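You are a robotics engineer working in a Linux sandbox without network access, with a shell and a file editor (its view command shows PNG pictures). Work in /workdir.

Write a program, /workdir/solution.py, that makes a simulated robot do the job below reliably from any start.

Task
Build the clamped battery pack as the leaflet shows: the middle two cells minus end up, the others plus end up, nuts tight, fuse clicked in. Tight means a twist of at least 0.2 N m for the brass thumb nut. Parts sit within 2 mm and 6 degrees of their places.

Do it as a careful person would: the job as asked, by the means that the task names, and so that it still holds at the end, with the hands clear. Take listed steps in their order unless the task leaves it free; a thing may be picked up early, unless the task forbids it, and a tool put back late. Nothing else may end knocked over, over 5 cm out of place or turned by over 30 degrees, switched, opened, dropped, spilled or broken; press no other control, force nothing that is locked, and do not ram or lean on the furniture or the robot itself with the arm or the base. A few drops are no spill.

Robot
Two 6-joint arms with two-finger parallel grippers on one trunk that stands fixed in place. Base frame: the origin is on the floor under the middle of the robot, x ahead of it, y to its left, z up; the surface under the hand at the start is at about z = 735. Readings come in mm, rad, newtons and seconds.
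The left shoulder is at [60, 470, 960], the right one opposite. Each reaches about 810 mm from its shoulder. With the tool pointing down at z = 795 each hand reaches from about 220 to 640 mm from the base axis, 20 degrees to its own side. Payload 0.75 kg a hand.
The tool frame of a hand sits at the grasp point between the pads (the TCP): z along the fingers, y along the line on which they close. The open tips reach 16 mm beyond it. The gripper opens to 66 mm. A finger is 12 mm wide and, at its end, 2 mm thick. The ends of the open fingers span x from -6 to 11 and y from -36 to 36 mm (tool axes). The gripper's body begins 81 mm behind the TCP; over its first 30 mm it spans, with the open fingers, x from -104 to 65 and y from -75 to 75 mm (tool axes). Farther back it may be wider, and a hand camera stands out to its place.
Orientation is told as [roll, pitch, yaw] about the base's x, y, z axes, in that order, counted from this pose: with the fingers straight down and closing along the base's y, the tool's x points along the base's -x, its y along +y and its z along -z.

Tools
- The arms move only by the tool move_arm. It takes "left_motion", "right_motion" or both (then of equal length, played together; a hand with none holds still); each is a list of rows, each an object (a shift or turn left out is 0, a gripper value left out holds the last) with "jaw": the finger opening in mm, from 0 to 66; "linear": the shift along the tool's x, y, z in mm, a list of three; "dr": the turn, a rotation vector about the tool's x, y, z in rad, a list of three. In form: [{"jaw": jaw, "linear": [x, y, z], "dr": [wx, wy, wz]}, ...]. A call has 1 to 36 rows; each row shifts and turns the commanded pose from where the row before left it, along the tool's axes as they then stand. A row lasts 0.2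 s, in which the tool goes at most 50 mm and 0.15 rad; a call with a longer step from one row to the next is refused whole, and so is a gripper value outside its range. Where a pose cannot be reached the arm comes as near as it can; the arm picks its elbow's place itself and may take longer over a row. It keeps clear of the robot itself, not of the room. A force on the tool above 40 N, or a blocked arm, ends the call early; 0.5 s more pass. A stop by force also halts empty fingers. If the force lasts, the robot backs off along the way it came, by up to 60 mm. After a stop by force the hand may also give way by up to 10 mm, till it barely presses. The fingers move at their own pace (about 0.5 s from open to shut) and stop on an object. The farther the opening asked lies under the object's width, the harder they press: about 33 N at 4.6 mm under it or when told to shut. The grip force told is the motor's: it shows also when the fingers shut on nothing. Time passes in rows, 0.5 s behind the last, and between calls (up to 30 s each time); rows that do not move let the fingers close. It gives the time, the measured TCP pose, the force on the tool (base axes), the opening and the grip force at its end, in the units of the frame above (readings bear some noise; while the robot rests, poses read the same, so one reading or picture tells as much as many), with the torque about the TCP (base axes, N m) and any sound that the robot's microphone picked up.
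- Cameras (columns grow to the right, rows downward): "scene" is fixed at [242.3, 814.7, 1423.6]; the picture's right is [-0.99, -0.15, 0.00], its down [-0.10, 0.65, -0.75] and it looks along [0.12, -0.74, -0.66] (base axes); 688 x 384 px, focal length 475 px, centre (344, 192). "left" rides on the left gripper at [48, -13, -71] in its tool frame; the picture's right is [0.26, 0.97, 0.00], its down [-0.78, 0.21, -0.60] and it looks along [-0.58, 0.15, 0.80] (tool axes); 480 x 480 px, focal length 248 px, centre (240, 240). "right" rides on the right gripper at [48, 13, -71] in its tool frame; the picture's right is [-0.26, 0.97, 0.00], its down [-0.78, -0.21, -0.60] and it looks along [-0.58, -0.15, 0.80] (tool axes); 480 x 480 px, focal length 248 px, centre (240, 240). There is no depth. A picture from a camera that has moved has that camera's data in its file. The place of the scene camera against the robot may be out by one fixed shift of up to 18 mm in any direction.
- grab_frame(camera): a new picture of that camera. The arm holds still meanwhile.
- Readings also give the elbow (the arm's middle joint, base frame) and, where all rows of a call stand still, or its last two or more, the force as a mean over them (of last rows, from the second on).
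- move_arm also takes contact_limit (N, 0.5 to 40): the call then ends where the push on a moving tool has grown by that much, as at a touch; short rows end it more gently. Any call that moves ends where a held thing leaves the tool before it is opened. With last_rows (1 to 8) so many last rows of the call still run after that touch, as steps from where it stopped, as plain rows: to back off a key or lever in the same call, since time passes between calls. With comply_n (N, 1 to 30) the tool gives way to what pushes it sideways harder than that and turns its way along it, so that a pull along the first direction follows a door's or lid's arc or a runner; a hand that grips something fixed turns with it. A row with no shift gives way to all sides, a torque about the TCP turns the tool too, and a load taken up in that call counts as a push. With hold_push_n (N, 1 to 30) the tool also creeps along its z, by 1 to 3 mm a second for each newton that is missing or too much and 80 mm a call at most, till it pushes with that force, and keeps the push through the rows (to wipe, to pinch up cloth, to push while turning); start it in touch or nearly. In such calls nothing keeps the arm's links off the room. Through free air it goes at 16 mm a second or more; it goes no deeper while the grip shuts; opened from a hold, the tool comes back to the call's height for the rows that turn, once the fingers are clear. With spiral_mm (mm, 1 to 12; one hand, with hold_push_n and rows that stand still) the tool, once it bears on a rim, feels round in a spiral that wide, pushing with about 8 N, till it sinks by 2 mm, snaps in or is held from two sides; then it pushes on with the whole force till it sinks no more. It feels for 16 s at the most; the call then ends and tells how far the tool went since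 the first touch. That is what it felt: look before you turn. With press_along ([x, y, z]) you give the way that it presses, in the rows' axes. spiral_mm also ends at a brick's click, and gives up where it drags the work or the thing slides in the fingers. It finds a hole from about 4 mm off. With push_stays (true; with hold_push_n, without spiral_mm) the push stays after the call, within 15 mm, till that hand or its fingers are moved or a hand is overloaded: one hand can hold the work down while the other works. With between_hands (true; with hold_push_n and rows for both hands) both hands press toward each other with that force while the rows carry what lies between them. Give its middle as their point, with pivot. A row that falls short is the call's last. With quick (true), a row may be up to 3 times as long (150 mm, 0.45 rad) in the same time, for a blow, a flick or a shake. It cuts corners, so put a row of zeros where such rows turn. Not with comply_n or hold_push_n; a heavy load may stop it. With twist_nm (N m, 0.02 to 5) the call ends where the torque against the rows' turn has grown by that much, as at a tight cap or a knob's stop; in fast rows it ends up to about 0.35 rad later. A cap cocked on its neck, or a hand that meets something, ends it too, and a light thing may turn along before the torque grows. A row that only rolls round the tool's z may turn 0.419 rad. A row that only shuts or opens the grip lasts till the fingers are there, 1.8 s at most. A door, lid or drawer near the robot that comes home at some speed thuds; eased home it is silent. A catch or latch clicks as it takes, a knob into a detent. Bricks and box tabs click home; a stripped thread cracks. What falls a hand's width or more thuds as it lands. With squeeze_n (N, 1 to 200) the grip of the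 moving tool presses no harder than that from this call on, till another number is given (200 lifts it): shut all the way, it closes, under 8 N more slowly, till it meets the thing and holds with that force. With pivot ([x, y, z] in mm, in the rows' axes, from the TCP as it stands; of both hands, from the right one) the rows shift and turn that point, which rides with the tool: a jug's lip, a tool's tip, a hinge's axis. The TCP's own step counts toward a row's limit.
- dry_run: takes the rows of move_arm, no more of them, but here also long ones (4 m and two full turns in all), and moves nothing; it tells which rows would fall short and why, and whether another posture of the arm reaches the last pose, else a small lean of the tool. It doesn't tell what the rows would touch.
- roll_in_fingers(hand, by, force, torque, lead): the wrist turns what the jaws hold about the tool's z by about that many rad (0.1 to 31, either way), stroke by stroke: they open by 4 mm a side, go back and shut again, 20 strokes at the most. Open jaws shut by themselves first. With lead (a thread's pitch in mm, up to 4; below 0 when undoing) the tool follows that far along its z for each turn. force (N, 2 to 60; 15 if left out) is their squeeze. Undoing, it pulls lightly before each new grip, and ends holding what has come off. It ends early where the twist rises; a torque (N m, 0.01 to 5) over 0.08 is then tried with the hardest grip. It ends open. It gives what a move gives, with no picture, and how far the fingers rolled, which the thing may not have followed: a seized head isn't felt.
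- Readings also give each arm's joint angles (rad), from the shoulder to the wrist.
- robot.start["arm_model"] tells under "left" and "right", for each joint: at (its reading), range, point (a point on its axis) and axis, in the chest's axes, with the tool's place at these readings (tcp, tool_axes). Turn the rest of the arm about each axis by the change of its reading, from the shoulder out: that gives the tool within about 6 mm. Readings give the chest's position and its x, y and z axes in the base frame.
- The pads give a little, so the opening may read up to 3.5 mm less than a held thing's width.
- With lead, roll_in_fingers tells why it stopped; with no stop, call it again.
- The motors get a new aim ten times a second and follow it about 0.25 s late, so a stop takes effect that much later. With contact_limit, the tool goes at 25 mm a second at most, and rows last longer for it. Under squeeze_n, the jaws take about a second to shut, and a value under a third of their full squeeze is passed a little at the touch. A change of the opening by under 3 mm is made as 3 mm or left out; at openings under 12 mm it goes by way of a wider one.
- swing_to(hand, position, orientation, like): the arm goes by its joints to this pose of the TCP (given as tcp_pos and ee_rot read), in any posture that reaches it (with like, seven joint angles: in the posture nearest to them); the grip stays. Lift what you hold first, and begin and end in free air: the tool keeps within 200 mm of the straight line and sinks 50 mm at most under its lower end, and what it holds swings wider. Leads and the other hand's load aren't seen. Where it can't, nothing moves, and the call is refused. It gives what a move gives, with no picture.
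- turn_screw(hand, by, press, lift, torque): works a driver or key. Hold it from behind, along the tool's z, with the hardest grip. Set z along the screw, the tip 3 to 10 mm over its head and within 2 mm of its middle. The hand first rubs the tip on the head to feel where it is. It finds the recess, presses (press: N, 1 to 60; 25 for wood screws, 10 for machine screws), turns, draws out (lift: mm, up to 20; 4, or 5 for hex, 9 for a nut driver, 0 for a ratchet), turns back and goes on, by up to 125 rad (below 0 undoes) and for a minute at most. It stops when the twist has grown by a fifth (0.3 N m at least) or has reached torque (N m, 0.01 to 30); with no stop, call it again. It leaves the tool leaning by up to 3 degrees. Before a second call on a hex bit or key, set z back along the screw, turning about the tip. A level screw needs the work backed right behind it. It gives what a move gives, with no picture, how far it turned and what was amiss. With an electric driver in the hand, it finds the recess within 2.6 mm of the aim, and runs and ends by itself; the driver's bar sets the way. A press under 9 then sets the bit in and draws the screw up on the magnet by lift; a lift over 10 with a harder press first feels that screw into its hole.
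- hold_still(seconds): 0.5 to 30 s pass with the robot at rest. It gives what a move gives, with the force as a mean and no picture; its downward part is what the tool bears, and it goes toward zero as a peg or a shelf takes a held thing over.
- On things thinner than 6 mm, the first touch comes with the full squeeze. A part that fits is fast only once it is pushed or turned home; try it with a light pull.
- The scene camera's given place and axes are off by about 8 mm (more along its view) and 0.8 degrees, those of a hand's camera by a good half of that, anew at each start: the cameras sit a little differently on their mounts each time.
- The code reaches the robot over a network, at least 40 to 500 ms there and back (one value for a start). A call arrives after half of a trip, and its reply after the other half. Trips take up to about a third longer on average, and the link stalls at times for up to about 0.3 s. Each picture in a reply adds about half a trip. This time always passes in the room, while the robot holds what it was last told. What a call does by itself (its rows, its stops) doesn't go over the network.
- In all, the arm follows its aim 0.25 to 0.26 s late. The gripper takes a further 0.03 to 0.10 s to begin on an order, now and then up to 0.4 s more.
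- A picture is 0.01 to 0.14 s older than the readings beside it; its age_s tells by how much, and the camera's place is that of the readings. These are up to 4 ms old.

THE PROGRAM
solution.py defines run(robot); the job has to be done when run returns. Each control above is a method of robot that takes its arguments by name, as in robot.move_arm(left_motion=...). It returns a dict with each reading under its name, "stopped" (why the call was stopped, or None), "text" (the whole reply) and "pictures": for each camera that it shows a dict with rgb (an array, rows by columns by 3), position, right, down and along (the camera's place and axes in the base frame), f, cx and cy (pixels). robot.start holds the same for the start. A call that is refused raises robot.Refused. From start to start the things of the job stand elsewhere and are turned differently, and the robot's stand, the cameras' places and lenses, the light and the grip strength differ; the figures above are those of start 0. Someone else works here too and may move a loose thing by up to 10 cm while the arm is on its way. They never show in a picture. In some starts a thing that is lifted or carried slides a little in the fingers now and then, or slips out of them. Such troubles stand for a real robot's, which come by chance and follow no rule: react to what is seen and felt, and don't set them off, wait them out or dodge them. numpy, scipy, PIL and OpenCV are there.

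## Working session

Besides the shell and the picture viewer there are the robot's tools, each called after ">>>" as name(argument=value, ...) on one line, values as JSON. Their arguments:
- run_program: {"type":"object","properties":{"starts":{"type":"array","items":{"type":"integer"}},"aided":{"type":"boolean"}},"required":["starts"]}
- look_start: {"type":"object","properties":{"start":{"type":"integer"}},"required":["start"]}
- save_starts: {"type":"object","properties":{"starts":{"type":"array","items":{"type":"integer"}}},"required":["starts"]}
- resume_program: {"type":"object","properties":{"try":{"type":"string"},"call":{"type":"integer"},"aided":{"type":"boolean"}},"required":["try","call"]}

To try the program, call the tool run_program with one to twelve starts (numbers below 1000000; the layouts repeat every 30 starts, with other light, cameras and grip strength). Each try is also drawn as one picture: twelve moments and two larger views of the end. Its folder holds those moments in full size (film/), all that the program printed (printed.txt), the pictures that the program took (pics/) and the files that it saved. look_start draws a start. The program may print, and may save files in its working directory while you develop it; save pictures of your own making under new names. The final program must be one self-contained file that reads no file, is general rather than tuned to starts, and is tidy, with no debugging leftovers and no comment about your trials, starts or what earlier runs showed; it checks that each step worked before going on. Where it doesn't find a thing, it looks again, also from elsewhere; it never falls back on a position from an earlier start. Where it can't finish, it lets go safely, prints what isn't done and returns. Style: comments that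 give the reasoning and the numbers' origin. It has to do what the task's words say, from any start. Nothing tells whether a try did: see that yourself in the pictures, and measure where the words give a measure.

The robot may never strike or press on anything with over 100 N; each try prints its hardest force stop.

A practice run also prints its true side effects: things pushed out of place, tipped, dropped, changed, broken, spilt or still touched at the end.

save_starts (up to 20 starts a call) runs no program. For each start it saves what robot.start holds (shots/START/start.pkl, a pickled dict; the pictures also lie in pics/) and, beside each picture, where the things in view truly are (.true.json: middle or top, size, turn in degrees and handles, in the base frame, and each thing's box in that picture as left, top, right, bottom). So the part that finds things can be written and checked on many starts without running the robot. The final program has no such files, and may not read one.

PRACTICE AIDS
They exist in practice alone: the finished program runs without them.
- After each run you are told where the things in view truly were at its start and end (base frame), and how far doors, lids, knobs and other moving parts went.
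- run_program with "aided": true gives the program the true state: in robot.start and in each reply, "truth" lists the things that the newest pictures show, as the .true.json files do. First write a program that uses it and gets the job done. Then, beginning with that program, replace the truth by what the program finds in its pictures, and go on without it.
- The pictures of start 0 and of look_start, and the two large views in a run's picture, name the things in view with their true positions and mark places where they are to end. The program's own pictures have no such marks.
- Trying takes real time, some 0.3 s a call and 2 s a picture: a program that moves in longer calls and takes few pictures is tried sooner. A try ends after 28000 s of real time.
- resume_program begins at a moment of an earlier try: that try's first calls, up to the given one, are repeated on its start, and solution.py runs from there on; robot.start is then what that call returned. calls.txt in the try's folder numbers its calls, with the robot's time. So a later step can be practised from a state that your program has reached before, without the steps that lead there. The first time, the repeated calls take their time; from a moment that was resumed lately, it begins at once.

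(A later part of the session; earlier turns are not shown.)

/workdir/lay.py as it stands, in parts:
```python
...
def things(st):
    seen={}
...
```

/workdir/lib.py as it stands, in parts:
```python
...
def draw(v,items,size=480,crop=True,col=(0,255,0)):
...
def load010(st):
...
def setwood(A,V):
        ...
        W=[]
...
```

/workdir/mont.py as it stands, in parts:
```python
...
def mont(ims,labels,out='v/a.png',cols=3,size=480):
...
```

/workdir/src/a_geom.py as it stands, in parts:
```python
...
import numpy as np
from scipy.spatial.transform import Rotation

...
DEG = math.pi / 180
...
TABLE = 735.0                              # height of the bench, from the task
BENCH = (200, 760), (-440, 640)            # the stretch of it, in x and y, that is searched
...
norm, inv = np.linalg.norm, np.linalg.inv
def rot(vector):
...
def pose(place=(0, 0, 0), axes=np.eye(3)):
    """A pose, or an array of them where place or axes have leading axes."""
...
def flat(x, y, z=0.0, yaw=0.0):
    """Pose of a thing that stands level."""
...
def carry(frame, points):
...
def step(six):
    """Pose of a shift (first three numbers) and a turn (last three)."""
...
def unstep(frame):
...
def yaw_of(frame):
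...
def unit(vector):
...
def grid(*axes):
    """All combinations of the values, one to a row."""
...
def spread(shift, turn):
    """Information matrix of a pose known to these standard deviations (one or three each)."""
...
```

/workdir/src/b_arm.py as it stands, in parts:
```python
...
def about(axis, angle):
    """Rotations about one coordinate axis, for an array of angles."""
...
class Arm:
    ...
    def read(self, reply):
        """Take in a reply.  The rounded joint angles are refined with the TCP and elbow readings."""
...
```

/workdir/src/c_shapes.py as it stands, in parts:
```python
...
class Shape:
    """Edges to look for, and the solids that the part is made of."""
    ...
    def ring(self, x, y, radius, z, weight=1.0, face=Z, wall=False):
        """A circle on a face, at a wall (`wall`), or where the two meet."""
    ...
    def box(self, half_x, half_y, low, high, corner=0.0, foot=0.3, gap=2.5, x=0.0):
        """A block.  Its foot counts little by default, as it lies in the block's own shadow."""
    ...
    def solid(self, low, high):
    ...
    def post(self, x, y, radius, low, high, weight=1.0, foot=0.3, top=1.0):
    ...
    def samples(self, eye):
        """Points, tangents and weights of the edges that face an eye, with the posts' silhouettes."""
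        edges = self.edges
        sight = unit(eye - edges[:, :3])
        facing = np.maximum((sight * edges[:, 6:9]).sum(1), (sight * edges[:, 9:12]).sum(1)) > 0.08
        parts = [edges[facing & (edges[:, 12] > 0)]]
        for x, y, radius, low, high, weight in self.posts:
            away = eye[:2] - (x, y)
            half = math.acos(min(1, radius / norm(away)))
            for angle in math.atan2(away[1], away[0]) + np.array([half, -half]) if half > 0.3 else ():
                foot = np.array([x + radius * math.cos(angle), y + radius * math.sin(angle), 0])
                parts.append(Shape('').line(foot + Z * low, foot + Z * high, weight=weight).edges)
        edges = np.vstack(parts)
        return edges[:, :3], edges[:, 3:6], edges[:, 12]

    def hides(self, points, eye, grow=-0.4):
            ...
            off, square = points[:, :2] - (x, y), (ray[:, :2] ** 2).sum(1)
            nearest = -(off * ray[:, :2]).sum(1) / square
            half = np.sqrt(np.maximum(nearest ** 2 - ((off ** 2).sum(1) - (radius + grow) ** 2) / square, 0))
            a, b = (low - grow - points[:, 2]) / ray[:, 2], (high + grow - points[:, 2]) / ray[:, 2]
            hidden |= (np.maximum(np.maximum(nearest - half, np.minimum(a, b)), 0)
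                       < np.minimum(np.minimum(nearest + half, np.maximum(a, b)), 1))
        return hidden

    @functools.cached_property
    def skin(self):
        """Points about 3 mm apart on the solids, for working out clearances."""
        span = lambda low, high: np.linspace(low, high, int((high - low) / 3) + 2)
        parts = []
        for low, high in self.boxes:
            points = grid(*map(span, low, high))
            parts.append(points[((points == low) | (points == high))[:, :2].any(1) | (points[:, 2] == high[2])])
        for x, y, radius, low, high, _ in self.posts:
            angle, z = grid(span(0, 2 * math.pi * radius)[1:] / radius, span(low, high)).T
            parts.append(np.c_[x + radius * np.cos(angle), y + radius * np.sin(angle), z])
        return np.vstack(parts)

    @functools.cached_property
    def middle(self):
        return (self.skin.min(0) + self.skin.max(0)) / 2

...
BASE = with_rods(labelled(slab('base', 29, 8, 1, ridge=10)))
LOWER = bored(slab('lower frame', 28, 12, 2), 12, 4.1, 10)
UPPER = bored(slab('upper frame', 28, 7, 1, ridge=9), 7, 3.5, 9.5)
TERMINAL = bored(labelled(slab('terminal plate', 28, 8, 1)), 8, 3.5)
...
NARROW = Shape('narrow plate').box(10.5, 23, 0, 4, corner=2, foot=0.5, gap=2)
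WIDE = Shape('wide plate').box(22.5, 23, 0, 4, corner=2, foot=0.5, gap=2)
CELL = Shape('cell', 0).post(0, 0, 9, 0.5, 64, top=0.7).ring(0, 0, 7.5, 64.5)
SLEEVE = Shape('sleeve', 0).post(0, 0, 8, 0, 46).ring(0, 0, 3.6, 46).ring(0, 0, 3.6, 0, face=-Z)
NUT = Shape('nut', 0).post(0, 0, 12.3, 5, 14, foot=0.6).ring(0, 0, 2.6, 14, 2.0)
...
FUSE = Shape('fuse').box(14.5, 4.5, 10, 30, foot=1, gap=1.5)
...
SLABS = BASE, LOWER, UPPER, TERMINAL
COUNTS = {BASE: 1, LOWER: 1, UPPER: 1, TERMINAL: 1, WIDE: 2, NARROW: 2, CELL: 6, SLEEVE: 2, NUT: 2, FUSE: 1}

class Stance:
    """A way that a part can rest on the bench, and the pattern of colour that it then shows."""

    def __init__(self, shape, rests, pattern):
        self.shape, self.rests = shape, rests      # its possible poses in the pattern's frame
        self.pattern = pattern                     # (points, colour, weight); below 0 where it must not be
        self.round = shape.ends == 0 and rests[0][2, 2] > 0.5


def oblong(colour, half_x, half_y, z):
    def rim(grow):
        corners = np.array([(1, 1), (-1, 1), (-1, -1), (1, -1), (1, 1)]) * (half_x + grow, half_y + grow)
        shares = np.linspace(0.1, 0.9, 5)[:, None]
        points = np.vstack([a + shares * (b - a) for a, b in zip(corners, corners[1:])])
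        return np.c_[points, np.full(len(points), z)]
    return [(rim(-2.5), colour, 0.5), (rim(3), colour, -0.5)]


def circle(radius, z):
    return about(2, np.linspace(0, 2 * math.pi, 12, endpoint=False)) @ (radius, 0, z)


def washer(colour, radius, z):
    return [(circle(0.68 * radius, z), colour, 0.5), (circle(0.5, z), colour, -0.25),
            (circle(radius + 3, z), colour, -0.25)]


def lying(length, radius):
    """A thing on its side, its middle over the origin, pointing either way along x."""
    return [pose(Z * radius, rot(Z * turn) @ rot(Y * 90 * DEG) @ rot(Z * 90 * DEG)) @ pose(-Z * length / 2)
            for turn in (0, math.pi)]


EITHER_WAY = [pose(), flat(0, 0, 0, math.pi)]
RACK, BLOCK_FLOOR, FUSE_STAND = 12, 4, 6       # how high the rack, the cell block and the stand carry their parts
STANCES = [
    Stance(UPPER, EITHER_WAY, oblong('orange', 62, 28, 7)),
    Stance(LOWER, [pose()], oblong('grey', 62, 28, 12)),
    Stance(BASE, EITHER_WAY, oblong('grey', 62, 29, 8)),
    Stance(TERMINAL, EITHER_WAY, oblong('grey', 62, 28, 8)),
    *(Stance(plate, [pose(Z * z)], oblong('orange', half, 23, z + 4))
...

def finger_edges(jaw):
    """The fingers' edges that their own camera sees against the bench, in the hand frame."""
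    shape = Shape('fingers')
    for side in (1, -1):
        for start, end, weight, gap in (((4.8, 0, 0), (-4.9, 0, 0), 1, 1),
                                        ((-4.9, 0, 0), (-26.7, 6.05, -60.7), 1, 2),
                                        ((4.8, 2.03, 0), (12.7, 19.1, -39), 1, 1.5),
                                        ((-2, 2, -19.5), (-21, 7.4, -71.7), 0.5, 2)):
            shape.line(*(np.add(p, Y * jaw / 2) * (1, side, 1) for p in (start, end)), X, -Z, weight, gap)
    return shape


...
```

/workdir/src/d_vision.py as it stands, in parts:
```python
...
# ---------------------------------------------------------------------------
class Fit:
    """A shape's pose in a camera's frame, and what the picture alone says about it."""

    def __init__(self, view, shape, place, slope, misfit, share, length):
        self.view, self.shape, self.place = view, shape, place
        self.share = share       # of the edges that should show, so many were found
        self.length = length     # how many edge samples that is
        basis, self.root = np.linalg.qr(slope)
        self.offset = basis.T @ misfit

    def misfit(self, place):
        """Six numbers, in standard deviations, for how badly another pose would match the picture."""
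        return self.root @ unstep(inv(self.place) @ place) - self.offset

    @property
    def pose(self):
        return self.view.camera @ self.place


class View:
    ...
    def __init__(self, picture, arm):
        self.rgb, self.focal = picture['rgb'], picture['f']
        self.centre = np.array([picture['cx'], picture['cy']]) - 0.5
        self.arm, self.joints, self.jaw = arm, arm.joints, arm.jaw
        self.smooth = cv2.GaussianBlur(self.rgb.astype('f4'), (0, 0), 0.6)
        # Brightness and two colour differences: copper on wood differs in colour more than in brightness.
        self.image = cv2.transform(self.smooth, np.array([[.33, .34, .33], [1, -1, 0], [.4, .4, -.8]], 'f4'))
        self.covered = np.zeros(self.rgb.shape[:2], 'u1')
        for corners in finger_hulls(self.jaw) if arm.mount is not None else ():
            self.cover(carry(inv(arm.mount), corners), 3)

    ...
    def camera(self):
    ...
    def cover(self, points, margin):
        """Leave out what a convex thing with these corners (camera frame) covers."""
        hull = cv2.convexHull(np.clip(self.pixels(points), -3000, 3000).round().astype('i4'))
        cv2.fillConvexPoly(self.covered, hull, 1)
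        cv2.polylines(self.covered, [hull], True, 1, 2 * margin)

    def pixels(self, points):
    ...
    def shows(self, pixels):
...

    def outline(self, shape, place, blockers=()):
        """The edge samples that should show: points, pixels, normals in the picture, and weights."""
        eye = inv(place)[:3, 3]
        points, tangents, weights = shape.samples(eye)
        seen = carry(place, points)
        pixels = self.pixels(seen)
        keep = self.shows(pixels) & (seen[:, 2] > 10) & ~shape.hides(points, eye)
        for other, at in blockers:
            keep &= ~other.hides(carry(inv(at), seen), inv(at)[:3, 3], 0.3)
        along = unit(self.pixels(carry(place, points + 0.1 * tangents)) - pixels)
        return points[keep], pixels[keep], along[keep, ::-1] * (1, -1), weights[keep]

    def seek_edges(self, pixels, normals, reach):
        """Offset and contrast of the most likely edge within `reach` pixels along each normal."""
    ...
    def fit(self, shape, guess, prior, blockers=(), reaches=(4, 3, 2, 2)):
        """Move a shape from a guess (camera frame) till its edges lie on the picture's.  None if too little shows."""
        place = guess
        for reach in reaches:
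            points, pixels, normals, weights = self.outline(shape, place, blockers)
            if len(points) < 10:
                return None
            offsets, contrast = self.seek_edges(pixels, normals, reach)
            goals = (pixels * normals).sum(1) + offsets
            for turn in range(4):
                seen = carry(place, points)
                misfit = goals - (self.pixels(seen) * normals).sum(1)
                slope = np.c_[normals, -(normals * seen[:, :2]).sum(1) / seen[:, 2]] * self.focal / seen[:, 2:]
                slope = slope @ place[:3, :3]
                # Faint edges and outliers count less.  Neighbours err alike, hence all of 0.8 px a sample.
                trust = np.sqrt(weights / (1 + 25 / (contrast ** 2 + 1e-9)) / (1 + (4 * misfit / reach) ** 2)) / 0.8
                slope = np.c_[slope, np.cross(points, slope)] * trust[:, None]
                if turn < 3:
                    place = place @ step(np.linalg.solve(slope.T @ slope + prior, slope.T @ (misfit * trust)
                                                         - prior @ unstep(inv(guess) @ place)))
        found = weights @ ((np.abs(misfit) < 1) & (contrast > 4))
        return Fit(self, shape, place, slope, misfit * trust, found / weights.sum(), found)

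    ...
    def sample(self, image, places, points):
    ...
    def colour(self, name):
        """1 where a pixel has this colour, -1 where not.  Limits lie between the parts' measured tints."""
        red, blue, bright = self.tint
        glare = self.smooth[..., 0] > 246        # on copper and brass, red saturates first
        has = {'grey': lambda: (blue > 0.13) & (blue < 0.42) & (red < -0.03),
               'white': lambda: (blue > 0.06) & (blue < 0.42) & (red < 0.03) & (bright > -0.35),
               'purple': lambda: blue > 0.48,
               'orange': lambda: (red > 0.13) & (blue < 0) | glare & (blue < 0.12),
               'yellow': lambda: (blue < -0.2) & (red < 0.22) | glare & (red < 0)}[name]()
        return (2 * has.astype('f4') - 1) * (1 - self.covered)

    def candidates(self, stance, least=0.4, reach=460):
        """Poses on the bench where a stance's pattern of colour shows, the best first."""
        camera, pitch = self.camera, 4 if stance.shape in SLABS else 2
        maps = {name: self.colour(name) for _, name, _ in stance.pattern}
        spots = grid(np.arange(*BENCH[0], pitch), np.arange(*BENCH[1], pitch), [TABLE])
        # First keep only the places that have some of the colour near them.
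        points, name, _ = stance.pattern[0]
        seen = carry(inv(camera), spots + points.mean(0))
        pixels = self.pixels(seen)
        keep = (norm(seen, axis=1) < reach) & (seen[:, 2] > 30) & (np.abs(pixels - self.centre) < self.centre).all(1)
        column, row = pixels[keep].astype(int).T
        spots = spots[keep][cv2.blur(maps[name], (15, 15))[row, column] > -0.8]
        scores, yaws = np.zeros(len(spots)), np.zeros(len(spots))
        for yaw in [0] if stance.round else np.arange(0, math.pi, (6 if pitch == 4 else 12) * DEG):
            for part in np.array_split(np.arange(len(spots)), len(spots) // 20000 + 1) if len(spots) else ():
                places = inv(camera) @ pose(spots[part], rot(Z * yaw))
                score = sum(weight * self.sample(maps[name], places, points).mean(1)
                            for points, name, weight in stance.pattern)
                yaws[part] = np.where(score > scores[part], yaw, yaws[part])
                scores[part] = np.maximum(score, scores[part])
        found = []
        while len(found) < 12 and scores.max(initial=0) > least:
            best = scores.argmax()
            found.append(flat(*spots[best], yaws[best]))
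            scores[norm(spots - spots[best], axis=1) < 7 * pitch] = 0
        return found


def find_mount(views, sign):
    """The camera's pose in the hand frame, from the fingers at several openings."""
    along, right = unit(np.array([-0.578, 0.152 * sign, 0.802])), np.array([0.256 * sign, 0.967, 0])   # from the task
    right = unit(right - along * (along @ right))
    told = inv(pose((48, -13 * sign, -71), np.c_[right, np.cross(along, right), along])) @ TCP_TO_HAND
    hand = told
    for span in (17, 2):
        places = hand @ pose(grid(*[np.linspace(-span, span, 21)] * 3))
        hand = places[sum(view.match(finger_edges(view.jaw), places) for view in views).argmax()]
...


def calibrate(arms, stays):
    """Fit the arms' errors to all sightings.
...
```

```bash
cd /workdir && python3 - <<'E'
p='/workdir/src/d_vision.py'
s=open(p).read()
a=s.index("    def candidates("); b=s.index("def find_mount")
s=s[:a]+'''    def overhead(self, image, z):
        """An image of this picture laid on the MAP, as if all in it lay so high over the bench."""
        (left, front), size = MAP[0, 0], MAP.shape[1::-1]
        plane = inv(self.camera)[:3] @ [[0, MAP_PITCH, left], [MAP_PITCH, 0, front], [0, 0, TABLE + z], [0, 0, 1]]
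        lens = np.c_[np.eye(3, 2) * self.focal, [*self.centre, 1]]
        return cv2.warpPerspective(image, lens @ plane, size, flags=cv2.INTER_LINEAR | cv2.WARP_INVERSE_MAP) * self.near

    @functools.cached_property
    def near(self):
        """The part of the MAP that is in front of the camera, and near enough to be seen well."""
        seen = carry(inv(self.camera), np.dstack([MAP, np.full(MAP.shape[:2], TABLE)]))
        return (norm(seen, axis=2) < SIGHT_RANGE) & (seen[..., 2] > 30)

    def clear_of(self, things):
        """1 where the picture shows none of these things, else 0."""
        clear = np.ones(self.covered.shape, 'u1')
        for thing in things:
            for corners in thing.shape.hulls:
                seen = carry(inv(self.camera) @ thing.pose, corners)
                if seen[:, 2].min() > 10:
                    cv2.fillConvexPoly(clear, self.hull(seen), 0)
        return clear

    def candidates(self, stance, known):
        """Poses on the bench where a stance's pattern of colour shows, the best first."""
        clear = self.clear_of(known)
        layers = [(self.overhead(self.colour(name) * clear, z), points, weight)
                  for name, z, points, weight in stance.pattern]
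        scores, yaws = np.zeros((2, *MAP.shape[:2]))
        for yaw in [0] if stance.round else np.arange(0, math.pi, (5 if stance.shape in SLABS else 10) * DEG):
            score = 0
            for layer, points, weight in layers:
                cells = np.round(points @ rot(Z * yaw)[:2, :2].T / MAP_PITCH).astype(int)
                half = np.abs(cells).max()
                padded, (rows, columns) = np.pad(layer, half), layer.shape
                score = score + sum(padded[i:i + rows, j:j + columns] for i, j in cells + half) * (weight / len(cells))
            yaws[score > scores] = yaw
            scores = np.maximum(score, scores)
        found = []
        while len(found) < 8 and scores.max() > 0.4:
            best = np.unravel_index(scores.argmax(), scores.shape)
            found.append(flat(*MAP[best], TABLE, yaws[best]))
            scores[norm(MAP - MAP[best], axis=2) < (40 if stance.shape in SLABS else 14)] = 0
        return found

    def likeness(self, stance, at):
        """How well the picture shows a stance's pattern at this pose: 1 is perfect."""
        place = (inv(self.camera) @ at)[None]
        return sum(weight * self.sample(self.colour(name), place, np.insert(points, 2, z, axis=1)).mean()
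                   for name, z, points, weight in stance.pattern)


'''+s[b:]
s=s.replace('''        hull = cv2.convexHull(np.clip(self.pixels(points), -3000, 3000).round().astype('i4'))
        cv2.fillConvexPoly(self.covered, hull, 1)
        cv2.polylines(self.covered, [hull], True, 1, 2 * margin)
''','''        cv2.fillConvexPoly(self.covered, self.hull(points), 1)
        cv2.polylines(self.covered, [self.hull(points)], True, 1, 2 * margin)

    def hull(self, points):
        return cv2.convexHull(np.clip(self.pixels(points), -3000, 3000).round().astype('i4'))
''')
s=s.replace('''class Fit:
''','''SIGHT_RANGE = 470.0       # farther off, a pixel covers 2 mm and the small parts blur
MAP_PITCH = 2.0
MAP = np.stack(np.meshgrid(*(np.arange(*span, MAP_PITCH) for span in BENCH), indexing='ij'), -1)


class Fit:
''')
s=s.replace('''        return Fit(self, shape, place, slope, misfit * trust, found / weights.sum(), found)''','''        whole = shape.samples(inv(place)[:3, 3])[2].sum()
        return Fit(self, shape, place, slope, misfit * trust, found / weights.sum(), weights.sum() / whole)''')
s=s.replace("misfit, share, length):","misfit, share, shown):").replace("        self.length = length     # how many edge samples that is\n","        self.shown = shown       # of all edges that face the camera, so many are not hidden\n")
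s=s.replace('''        self.covered = np.zeros(self.rgb.shape[:2], 'u1')
''','''        self.covered, self.colours = np.zeros(self.rgb.shape[:2], 'u1'), {}
''')
a=s.index("        red, blue, bright = self.tint"); b=s.index("    def overhead")
s=s[:a]+'''        if not self.colours:
            red, blue, bright = self.tint
            glare = self.smooth[..., 0] > 246        # on copper and brass, red saturates first
            self.colours = {'wood': (np.abs(red) < 0.075) & (np.abs(blue) < 0.11) & (bright > -0.8),
                            'grey': (blue > 0.13) & (blue < 0.42) & (red < -0.03),
                            'white': (blue > 0.06) & (blue < 0.42) & (red < 0.03) & (bright > -0.35),
                            'purple': blue > 0.48,
                            'orange': (red > 0.13) & (blue < 0) | glare & (blue < 0.12),
                            'yellow': (blue < -0.2) & (red < 0.22) | glare & (red < 0)}
        return (2 * self.colours[name].astype('f4') - 1) * (1 - self.covered)

'''+s[b:]
open(p,'w').write(s)

p='/workdir/src/c_shapes.py'
s=open(p).read()
a=s.index("class Stance:"); b=s.index("def finger_edges")
s=s[:a]+'''class Stance:
    """A way that a part can rest on the bench, and the pattern of colour that it then shows."""

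    def __init__(self, shape, rests, pattern, usual=True):
        self.shape, self.rests = shape, rests      # its possible poses in the pattern's frame
        self.pattern = pattern                     # (colour, height, points, weight); weight below 0: not this colour
        self.usual = usual                         # False: only after a fall
        self.round = shape.ends == 0 and rests[0][2, 2] > 0.5


def oblong(colour, half_x, half_y, z):
    def rim(grow):
        corners = np.array([(1, 1), (-1, 1), (-1, -1), (1, -1), (1, 1)]) * (half_x + grow, half_y + grow)
        return np.vstack([np.linspace(a, b, 11)[1::2] for a, b in zip(corners, corners[1:])])
    return [(colour, z, rim(-2.5), 0.5), (colour, z, rim(3), -0.5)]


def circle(radius):
    return about(2, np.linspace(0, 2 * math.pi, 12, endpoint=False))[:, :2, 0] * radius


def washer(colour, radius, z):
    return [(colour, z, circle(0.68 * radius), 0.5), (colour, z, circle(0.5), -0.25),
            (colour, z, circle(radius + 3), -0.25)]


def standing_cell(floor, in_block):
    """A bright cap over a purple side, with or without the block's grey round it."""
    return [('white', floor + 65, circle(4.5), 0.3), ('white', floor + 65, circle(9.5), -0.2),
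            *(('purple', floor + z, np.zeros((1, 2)), 0.1) for z in (24, 32, 40)),
            ('grey', BLOCK_TOP, circle(14), 0.2 if in_block else -0.2)]


def lying(length, radius):
    """A thing on its side, its middle over the origin, pointing either way along x."""
    return [pose(Z * radius, rot(Z * turn) @ rot(Y * 90 * DEG) @ rot(Z * 90 * DEG)) @ pose(-Z * length / 2)
            for turn in (0, math.pi)]


EITHER_WAY = [pose(), flat(0, 0, 0, math.pi)]
RACK, BLOCK_FLOOR, BLOCK_TOP, FUSE_STAND = 12, 4, 20, 6      # how high the rack, cell block and stand carry their parts
STANCES = [
    Stance(UPPER, EITHER_WAY, oblong('orange', 62, 28, 7)),
    Stance(LOWER, [pose()], oblong('grey', 62, 28, 12)),
    Stance(BASE, EITHER_WAY, oblong('grey', 62, 29, 8)),
    Stance(TERMINAL, EITHER_WAY, oblong('grey', 62, 28, 8)),
    *(Stance(plate, [pose(Z * z)], oblong('orange', half, 23, z + 4))
      for plate, half in ((WIDE, 22.5), (NARROW, 10.5)) for z in (RACK, 0)),
    Stance(CELL, [pose(Z * BLOCK_FLOOR)], standing_cell(BLOCK_FLOOR, True)),
    Stance(CELL, [pose()], standing_cell(0, False)),
    Stance(CELL, lying(65, 9)[:1], oblong('purple', 29, 9, 9), usual=False),
    Stance(SLEEVE, [pose()], washer('white', 8, 46)),
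    Stance(SLEEVE, lying(46, 8)[:1], oblong('white', 23, 8, 8), usual=False),
    Stance(NUT, [pose()], washer('yellow', 12.3, 14)),
    Stance(FUSE, [pose(Z * FUSE_STAND)], oblong('yellow', 14.5, 4.5, FUSE_STAND + 30)),
    Stance(FUSE, lying(40, 4.5), oblong('yellow', 10, 14.5, 9)),
]


'''+s[b:]
s=s.replace('''    @functools.cached_property
    def middle''','''    @functools.cached_property
    def hulls(self):
        """The corners of each solid."""
        return [grid(*box.T) for box in self.boxes] + [
            np.array([(x + i, y + j, z) for i, j in circle(radius) for z in (low, high)])
            for x, y, radius, low, high, _ in self.posts]

    @functools.cached_property
    def middle''')
open(p,'w').write(s)
E
cat > src/e_world.py <<'E'


# ---------------------------------------------------------------------------
# What is on the bench.
# ---------------------------------------------------------------------------
class Thing:
    def __init__(self, shape, at):
        self.shape, self.pose = shape, at
        self.fits = []           # the sightings since it was last touched
        self.seat = None         # its pose in the pack, once it is built in

    @property
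    def middle(self):
        return carry(self.pose, self.shape.middle)

    @property
    def skin(self):
        return carry(self.pose, self.shape.skin)


def good(fit, share=0.8, shown=0.4):
    return fit is not None and fit.share > share and fit.shown > shown


def best_of(fits):
    return max((fit for fit in fits if fit), key=lambda fit: fit.share, default=None)


class World:
    """The parts that have been found, and the pictures that they were found in."""

    def __init__(self, arms):
        self.arms, self.things, self.stays = arms, [], []

    def all(self, shape):
        return [thing for thing in self.things if thing.shape is shape]

    def blockers(self, but, at):
        """What may hide a thing at this pose: the other things near it, and the block round a cell."""
        near = [(thing.shape, thing.pose) for thing in self.things
                if thing is not but and norm(thing.middle[:2] - at[:2, 3]) < 130]
        if but.shape is CELL and abs(carry(at, CELL.middle)[2] - TABLE - BLOCK_FLOOR - CELL.middle[2]) < 2:
            near.append((WELL, flat(*at[:2, 3], TABLE)))
        return near

    def sight(self, view, thing, span, sink=1.0):
        return view.sight(thing.shape, thing.pose, span, sink, blockers=self.blockers(thing, thing.pose))

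    def find_bearings(self, views):
        """Calibrate roughly on the four big parts, which can be told even from a camera that is 6 degrees out."""
        stays = []
        for stance in STANCES[:len(SLABS)]:
            fits = [best_of(view.sight(stance.shape, at @ rest, 10, sink=10, lean=0.05)
                            for at in view.candidates(stance, [])[:3] for rest in stance.rests) for view in views]
            fits = [fit for fit in fits if good(fit, 0.85, 0.6)]
            if fits:
                first = best_of(fits).pose
                stays.append(Thing(stance.shape, flat(*first[:2, 3], TABLE, yaw_of(first))))
                for fit in fits:
                    if stance.shape.ends == 2 and fit.pose[:3, 0] @ first[:3, 0] < 0:
                        fit = fit.view.fit(fit.shape, fit.place @ EITHER_WAY[1], spread(5, 0.05))
                    stays[-1].fits.append(fit)
        if stays:
            calibrate(self.arms, stays)
        return stays

    def discover(self, shape, views, usual=True):
        """Add things of this shape that the pictures show, the most convincing first, till all are there."""
        trials = []
        for stance in STANCES:
            for view in views if stance.shape is shape and stance.usual == usual else ():
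                for at in view.candidates(stance, self.things):
                    if any(stance is other and norm(at[:2, 3] - spot) < 6 for _, other, spot, _ in trials):
                        continue
                    fits = [(self.sight(view, Thing(shape, at @ rest), 6), rest) for rest in stance.rests]
                    fit, rest = max(fits, key=lambda pair: pair[0].share if pair[0] else 0)
                    if good(fit, 0.72, 0.3):
                        at = fit.pose @ inv(rest)
                        at = flat(*at[:2, 3], TABLE, yaw_of(at))
                        thing = Thing(shape, at @ rest)
                        trials.append((self.weigh(thing, stance, at, views), stance, at[:2, 3], thing))
        for weight, _, _, thing in sorted(trials, key=lambda trial: -trial[0]):
            if weight > 0.25 and len(self.all(shape)) < COUNTS[shape] and not self.overlaps(thing):
                self.things.append(thing)
                self.stays.append(thing)
        return trials

    def weigh(self, thing, stance, at, views):
        """The evidence for a thing.  A true part has its edges and colours in every picture that shows its place."""
        total = 0
        for view in views:
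            fit = self.sight(view, thing, 3) if view.faces(thing.middle) else None
            if fit and fit.shown > 0.3:
                likeness = view.likeness(stance, fit.pose @ inv(thing.pose) @ at)
                total += fit.shown * (2 * (fit.share - 0.8) + likeness / fit.shown ** 0.5 - 0.45)
                if good(fit):
                    thing.fits.append(fit)
        return total

    def overlaps(self, thing):
        return any(cKDTree(other.skin[:, :2]).query(thing.skin[:, :2])[0].min() < 1.5 for other in self.things)
E
sed -i 's/^from scipy.spatial.transform/from scipy.spatial import cKDTree\nfrom scipy.spatial.transform/' src/a_geom.py
python3 - <<'E'
p='/workdir/src/c_shapes.py'
s=open(p).read()
s=s.replace("STANCES = [","WELL = Shape('cell block').solid((-21, -21, 0), (21, 21, BLOCK_TOP))\nSTANCES = [")
open(p,'w').write(s)
p='/workdir/src/d_vision.py'
s=open(p).read()
s=s.replace('''    def outline(self''','''    def faces(self, point):
        seen = carry(inv(self.camera), point)
        return norm(seen) < SIGHT_RANGE and np.abs(seen[:2]).max() < seen[2] * 1.1

    def outline(self''')
open(p,'w').write(s)
E
cat > m18.py <<'E'
from lib import *
for st in map(int,sys.argv[1:]):
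    A,V,T=load010(st); t0=time.time()
    setwood(A,V); W=World(A); S=W.find_bearings(V); t1=time.time()
    print(st,[[sum(f.view.arm is a for f in s.fits) for a in A] for s in S],end=' ')
    for v in V: v.__dict__.pop('near',None)
    for sh in COUNTS:
        tr=W.discover(sh,V); w=sorted([t[0] for t in tr],reverse=True); acc=sorted([t[0] for t in tr if t[3] in W.things],reverse=True)
        rej=[t[0] for t in tr if t[3] not in W.things and not W.overlaps(t[3])]
        print(sh.name[:4],'%d/%d'%(len(acc),COUNTS[sh]),'%.1f'%min(acc,default=0),'[%.1f]'%max(rej) if rej else '',end='|')
        if sh in(TERMINAL,CELL,FUSE): calibrate(A,[s for s in W.stays if s.fits])
    E=[min((norm(t.middle-carry(p,sh.middle)),) for t in W.all(sh))[0] if W.all(sh) else 99 for sh,p in T]
    print(' off',np.round([np.median(E),max(E)],1),round(t1-t0),round(time.time()-t1))
    pickle.dump(([a.errors for a in A],[(t.shape.name,t.pose) for t in W.things]),open(f'v/w{st}.pkl','wb'))
E
export OMP_NUM_THREADS=1 OPENBLAS_NUM_THREADS=1; python3 m18.py 0 1 2 3 4 5 > v/o1 & python3 m18.py 6 7 8 9 10 11 > v/o2; wait; cat v/o1 v/o2
```

```text
0 [[4, 0], [5, 0], [3, 0], [4, 1]] base 1/1 3.2 |lowe 1/1 3.7 |uppe 1/1 2.2 |term 1/1 4.2 |wide 2/2 1.5 [-1.5]|narr 2/2 1.1 [-1.4]|cell 2/6 0.7 [0.2]|slee 2/2 4.1 [-0.6]|nut 2/2 2.8 [-2.0]|fuse 1/1 2.4 [-1.7]| off [ 6.9 81.3] 24 26
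1 [[3, 4], [4, 1], [0, 5], [1, 3]] base 1/1 3.1 |lowe 1/1 5.1 |uppe 1/1 3.5 |term 1/1 2.9 |wide 2/2 2.3 |narr 2/2 2.1 |cell 2/6 0.3 [0.1]|slee 2/2 1.9 |nut 2/2 2.3 [0.3]|fuse 1/1 2.3 | off [ 5.4 84.9] 25 24
2 [[5, 0], [4, 2], [2, 3], [3, 0]] base 1/1 4.4 |lowe 1/1 5.1 |uppe 1/1 2.5 |term 1/1 2.2 |wide 2/2 1.5 [-3.1]|narr 2/2 3.0 [0.1]|cell 0/6 0.0 [0.2]|slee 2/2 4.3 |nut 2/2 2.5 |fuse 1/1 2.1 [-8.6]| off [13.2 99. ] 23 25
3 [[5, 0], [3, 3], [4, 2], [2, 4]] base 1/1 3.9 |lowe 1/1 5.3 |uppe 1/1 3.0 |term 1/1 4.6 |wide 2/2 2.6 [-1.6]|narr 2/2 2.1 [0.2]|cell 6/6 0.5 |slee 2/2 2.5 [-2.9]|nut 2/2 3.5 [0.4]|fuse 1/1 2.0 [-2.2]| off [6.8 7.5] 24 27
4 [[4, 0], [4, 2], [2, 3], [2, 4]] base 1/1 4.2 |lowe 1/1 5.1 |uppe 1/1 2.1 |term 1/1 4.5 |wide 2/2 3.2 [-0.8]|narr 2/2 2.2 [0.5]|cell 5/6 0.6 [-0.1]|slee 2/2 2.1 [-2.6]|nut 2/2 2.5 [0.3]|fuse 1/1 1.0 [-1.6]| off [ 0.9 42.4] 23 29
5 [[5, 2], [4, 4], [2, 2], [4, 4]] base 1/1 2.5 |lowe 1/1 6.6 |uppe 1/1 4.3 |term 1/1 4.3 |wide 2/2 1.6 [-1.2]|narr 2/2 2.5 [-0.7]|cell 2/6 0.3 [0.2]|slee 2/2 2.0 [-5.0]|nut 2/2 1.7 |fuse 1/1 2.5 [-1.2]| off [ 3.6 56.5] 23 24
6 [[5, 0], [4, 0], [3, 1], [4, 0]] base 1/1 3.3 |lowe 1/1 4.0 |uppe 1/1 2.4 |term 1/1 2.4 |wide 2/2 1.5 |narr 2/2 0.9 [-1.2]|cell 1/6 0.7 [0.2]|slee 2/2 0.9 [-2.6]|nut 2/2 3.3 |fuse 1/1 1.3 [-6.8]| off [ 3.4 96.8] 23 24
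7 [[4, 0], [3, 0], [3, 1], [3, 0]] base 1/1 3.3 |lowe 1/1 3.4 |uppe 1/1 1.7 |term 1/1 2.8 |wide 2/2 0.6 [-0.5]|narr 2/2 0.8 [0.4]|cell 5/6 0.8 [-0.0]|slee 2/2 1.9 |nut 2/2 3.9 [-1.5]|fuse 1/1 3.8 [-1.3]| off [ 9.1 36.9] 21 25
8 [[4, 0], [3, 1], [4, 1], [4, 3]] base 1/1 3.1 |lowe 1/1 4.4 |uppe 1/1 3.0 |term 1/1 5.1 |wide 1/2 1.6 [-0.4]|narr 2/2 0.8 [-0.9]|cell 2/6 0.6 [0.2]|slee 2/2 1.3 [-3.1]|nut 2/2 4.7 |fuse 1/1 0.9 [-7.6]| off [ 6.  72.5] 22 24
9 [[4, 0], [5, 2], [3, 3], [4, 2]] base 1/1 4.3 |lowe 1/1 5.4 |uppe 1/1 3.5 |term 1/1 4.2 |wide 2/2 1.3 [-1.9]|narr 2/2 1.5 [1.1]|cell 5/6 0.4 [0.1]|slee 2/2 3.0 |nut 2/2 3.0 [-1.9]|fuse 1/1 1.0 [-1.7]| off [  5.2 170.1] 24 26
10 [[5, 2], [3, 3], [0, 4], [3, 0]] base 1/1 3.5 |lowe 1/1 4.7 |uppe 1/1 3.5 |term 1/1 2.2 |wide 2/2 2.0 [-1.7]|narr 2/2 1.1 [0.5]|cell 4/6 0.3 [0.1]|slee 2/2 2.7 |nut 2/2 2.2 |fuse 1/1 0.9 [-2.5]| off [ 7.6 47.8] 23 25
11 [[4, 0], [5, 0], [4, 2], [4, 1]] base 1/1 4.9 |lowe 1/1 3.7 |uppe 1/1 2.5 |term 1/1 4.3 |wide 2/2 1.0 [-2.2]|narr 2/2 1.5 [-0.1]|cell 4/6 0.3 [0.2]|slee 2/2 2.9 [-2.6]|nut 2/2 3.2 |fuse 1/1 3.7 [-4.5]| off [ 3.  40.6] 21 26
```

```bash
cd /workdir && cat >> lib.py <<'E'
BYNAME={s.name:s for s in COUNTS}
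def world010(st):
    A,V,T=load010(st); e,th=pickle.load(open(f'/workdir/v/w{st}.pkl','rb')); W=World(A); W.things=[Thing(BYNAME[n],p) for n,p in th]
    for a,x in zip(A,e): a.errors=x
    setwood(A,V); P=np.array([W.all(sh)[0].pose[:2,3] for sh in SLABS]); Q=np.array([[p[:2,3] for s,p in T if s is sh][0] for sh in SLABS])
    p,q=P-P.mean(0),Q-Q.mean(0); a=math.atan2((q[:,0]*p[:,1]-q[:,1]*p[:,0]).sum(),(p*q).sum()); M=flat(*P.mean(0),0,a)@flat(*-Q.mean(0))
    return A,V,[(s,M@p) for s,p in T],W
E
cat > m19.py <<'E'
from lib import *
ims=[];lab=[]
for st in(2,6,5,8):
    A,V,T,W=world010(st); W.things=[t for t in W.things if t.shape is not CELL]; C=[Thing(s,p) for s,p in T if s is CELL]; R=[]
    for v in V:
        F=[W.sight(v,c,6) if v.faces(c.middle) else None for c in C]; F=[f for f in F if f and f.shown>.3]
        R.append((len(F),v,F))
    for n,v,F in sorted(R,key=lambda r:-r[0])[:3]:
        ims.append(draw(v,[(CELL,f.place) for f in F],500)); lab.append(' '.join('%d/%d/%d'%(f.share*100,f.shown*100,100*v.likeness(STANCES[8],f.pose@pose(-4*Z))) for f in F))
mont(ims,lab,cols=4,size=500)
E
python3 m19.py
```

```text
(no output)
```

View /workdir/v/a.png

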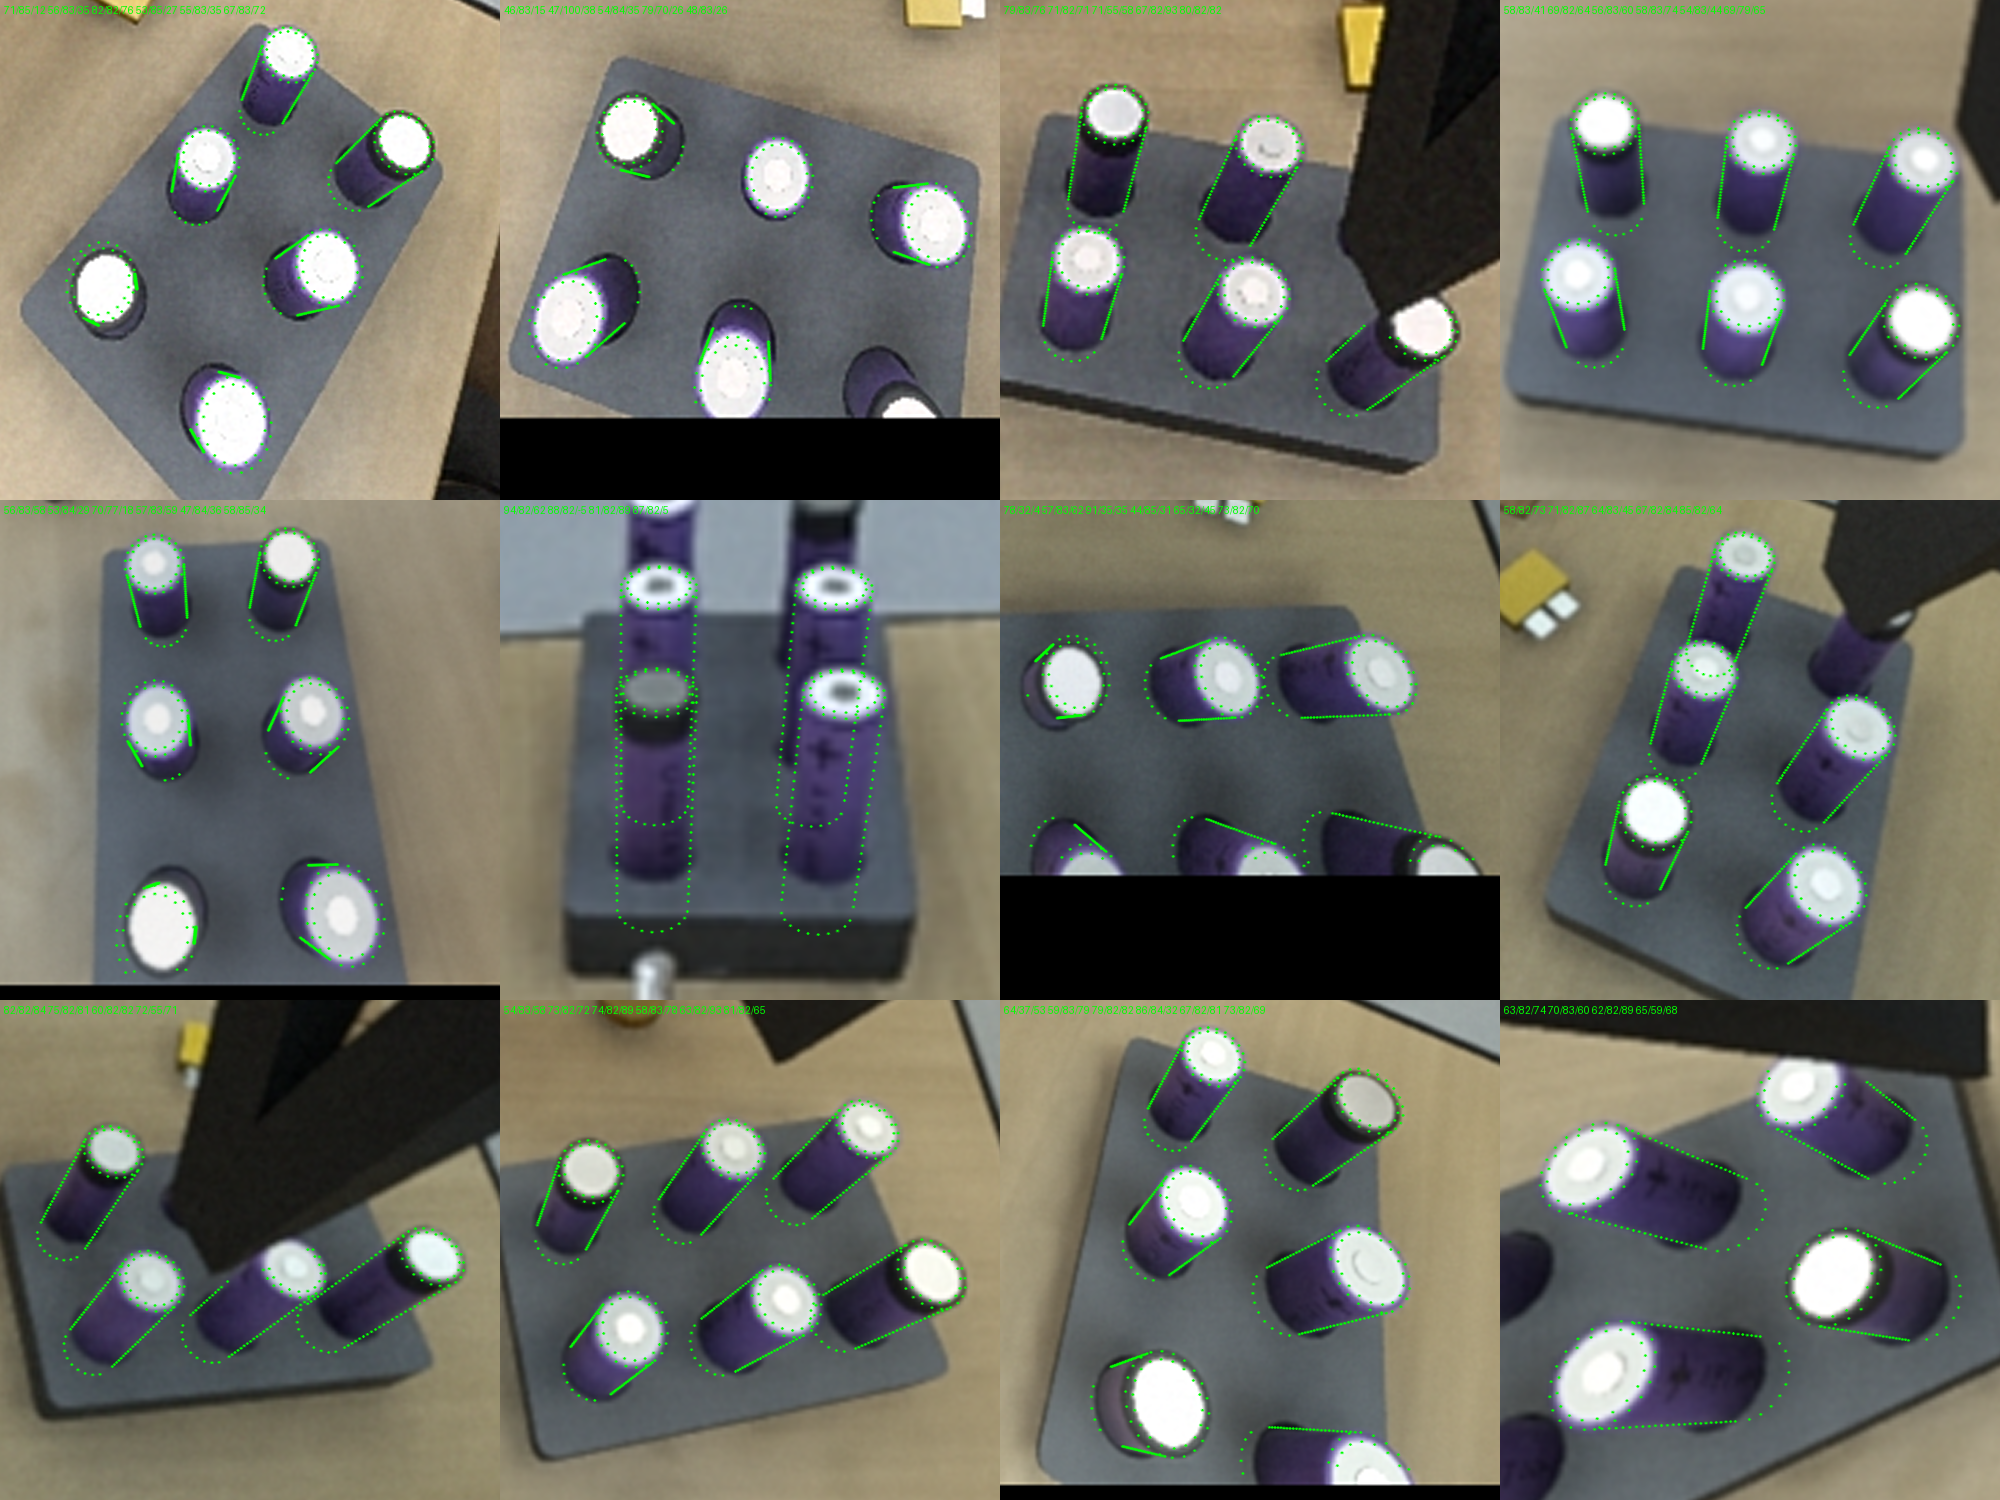

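```bash
cd /workdir && python3 - <<'E'
p='/workdir/src/c_shapes.py'
s=open(p).read()
s=s.replace('''        return edges[:, :3], edges[:, 3:6], edges[:, 12]
''','''        broadside = norm(np.cross(edges[:, 3:6], unit(eye - edges[:, :3])), axis=1)     # seen end on, an edge says little
        return edges[:, :3], edges[:, 3:6], edges[:, 12] * broadside
''')
s=s.replace("post(0, 0, 9, 0.5, 64, top=0.7).ring(0, 0, 7.5, 64.5)","post(0, 0, 9, 0.5, 64.5, weight=0.6, top=0).ring(0, 0, 7.8, 64.5, 2.0)")
open(p,'w').write(s)
E
cat >> lib.py <<'E'
def measure(make,d,items,rounds=4,free=None,sink=.7,lean=.004):
    """items: [view, pose(base frame), blockers]"""
    free=free or list(d)
    for _ in range(rounds):
        Hs=np.eye(len(free))*.3; gs=np.zeros(len(free)); sh=make(d); alt=[make({**d,k:d[k]+1e-5}) for k in free]; Q=[]
        for v,at,bl in items:
            f=v.sight(sh,at,3,sink,lean,bl)
            if not good(f,.65,.4): continue
            T=f.place; eye=inv(T)[:3,3]; P,uv,n,W=v.outline(sh,T,[(o,inv(v.camera)@p) for o,p in bl]); allP=sh.samples(eye)[0]; idx=cKDTree(allP).query(P)[1]; off,c=v.seek_edges(uv,n,2)
            AP=[a.samples(eye)[0] for a in alt]
            if any(len(a)!=len(allP) for a in AP): continue
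            res=lambda P,T:(v.pixels(carry(T,P))*n).sum(1); r0=res(P,T)
            Jp=np.array([(res(a[idx],T)-r0)/1e-5 for a in AP]).T; Jt=np.array([(res(P,T@step(e*1e-5))-r0)/1e-5 for e in np.eye(6)]).T
            w=np.sqrt(W*c**2/(c**2+25)/(1+(off/.6)**2))[:,None]; ax=np.kron(np.eye(2),f.pose[:3,:3]); Pr=ax.T@spread((9,9,sink),(lean,lean,1))@ax
            Jp=Jp*w;Jt=Jt*w;r=off*w[:,0]; Htt=inv(Jt.T@Jt+Pr); gt=Jt.T@r-Pr@unstep(inv(at)@f.pose); B=Jp.T@Jt
            Hs+=Jp.T@Jp-B@Htt@B.T; gs+=Jp.T@r-B@Htt@gt; Q.append(f)
        for k,x in zip(free,np.linalg.solve(Hs,gs)): d[k]+=x
    print(len(Q),'share %.2f'%np.mean([f.share for f in Q]),{k:f'{d[k]:.2f}±{e:.2f}' for k,e in zip(free,np.sqrt(np.diag(inv(Hs))))}); return Q
E
cat > m20.py <<'E'
from lib import *
I={}
for st in range(12):
    A,V,T,W=world010(st); W.things=[t for t in W.things if t.shape is not CELL]+[Thing(s,p) for s,p in T if s is CELL]
    for t in W.things:
        if t.shape in SLABS: continue
        for v in V:
            if v.faces(t.middle) and norm(v.camera[:3,3]-t.middle)<340:
                f=W.sight(v,t,4)
                if good(f,.6,.5): I.setdefault(t.shape.name+('L' if abs(t.pose[2,2])<.5 else ''),[]).append((v,t.pose,W.blockers(t,t.pose)))
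R=[]
R+=measure(lambda d:Shape('cell',0).post(0,0,d['r'],.5,64.5,weight=.6,top=0).ring(0,0,d['rc'],d['zc'],2.),dict(r=9,rc=7.8,zc=64.5),I['cell'][::3])[:1]
R+=measure(lambda d:Shape('s',0).post(0,0,d['r'],0,d['z']).ring(0,0,d['rb'],d['z']),dict(r=8,rb=3.6,z=46.1),I['sleeve'])[:1]
R+=measure(lambda d:Shape('n',0).post(0,0,d['r'],d['z0'],d['z'],foot=.6).ring(0,0,d['rb'],d['z'],2),dict(r=12.3,rb=2.6,z=14.,z0=5),I['nut'])[:2]
fu=lambda d:Shape('f').box(d['hx'],d['hy'],d['z0'],d['z1'],foot=1,gap=1.5).box(d['bw'],.5,d['zb'],d['z0'],foot=1,gap=1.5,x=d['bx']).box(d['bw'],.5,d['zb'],d['z0'],foot=1,gap=1.5,x=-d['bx'])
d=dict(hx=14.5,hy=4.6,z0=10.1,z1=30.,bw=4.,bx=6.,zb=0.)
R+=measure(fu,d,I['fuseL'],free=['hx','hy','z0','z1','bw','bx'])[:3]
R+=measure(lambda d:Shape('f').box(d['hx'],d['hy'],d['z0'],d['z1'],foot=1,gap=1.5),dict(hx=14.5,hy=4.6,z0=10.1,z1=30.),I['fuse'])[:3]
for n,h in(('wide plate',22.5),('narrow plate',10.5)): R+=measure(lambda d:Shape('p').box(d['hx'],d['hy'],d['z0'],d['z'],corner=2,foot=.5,gap=2),dict(hx=h+.01,hy=23.01,z0=0,z=4.),I[n])[:1]
mont([draw(f.view,[(f.shape,f.place)],330) for f in R],['']*20,cols=4,size=330)
E
python3 m20.py
```

```text
72 share 0.93 {'r': '9.00±0.07', 'rc': '7.99±0.05', 'zc': '64.55±1.16'}
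69 share 0.95 {'r': '7.99±0.03', 'rb': '3.23±0.04', 'z': '45.18±0.25'}
67 share 0.99 {'r': '12.36±0.06', 'rb': '2.67±0.03', 'z': '14.20±1.05', 'z0': '4.87±1.09'}
8 share 0.95 {'hx': '14.32±0.10', 'hy': '3.46±0.22', 'z0': '9.33±0.13', 'z1': '30.06±0.14', 'bw': '4.25±0.09', 'bx': '6.03±0.09'}
21 share 0.98 {'hx': '14.18±0.09', 'hy': '4.30±0.04', 'z0': '9.84±1.24', 'z1': '29.64±1.14'}
65 share 1.00 {'hx': '22.79±0.09', 'hy': '22.44±0.09', 'z0': '4.06±1.11', 'z': '4.08±1.11'}
59 share 1.00 {'hx': '10.42±0.05', 'hy': '22.95±0.10', 'z0': '2.79±1.15', 'z': '3.04±1.14'}
```

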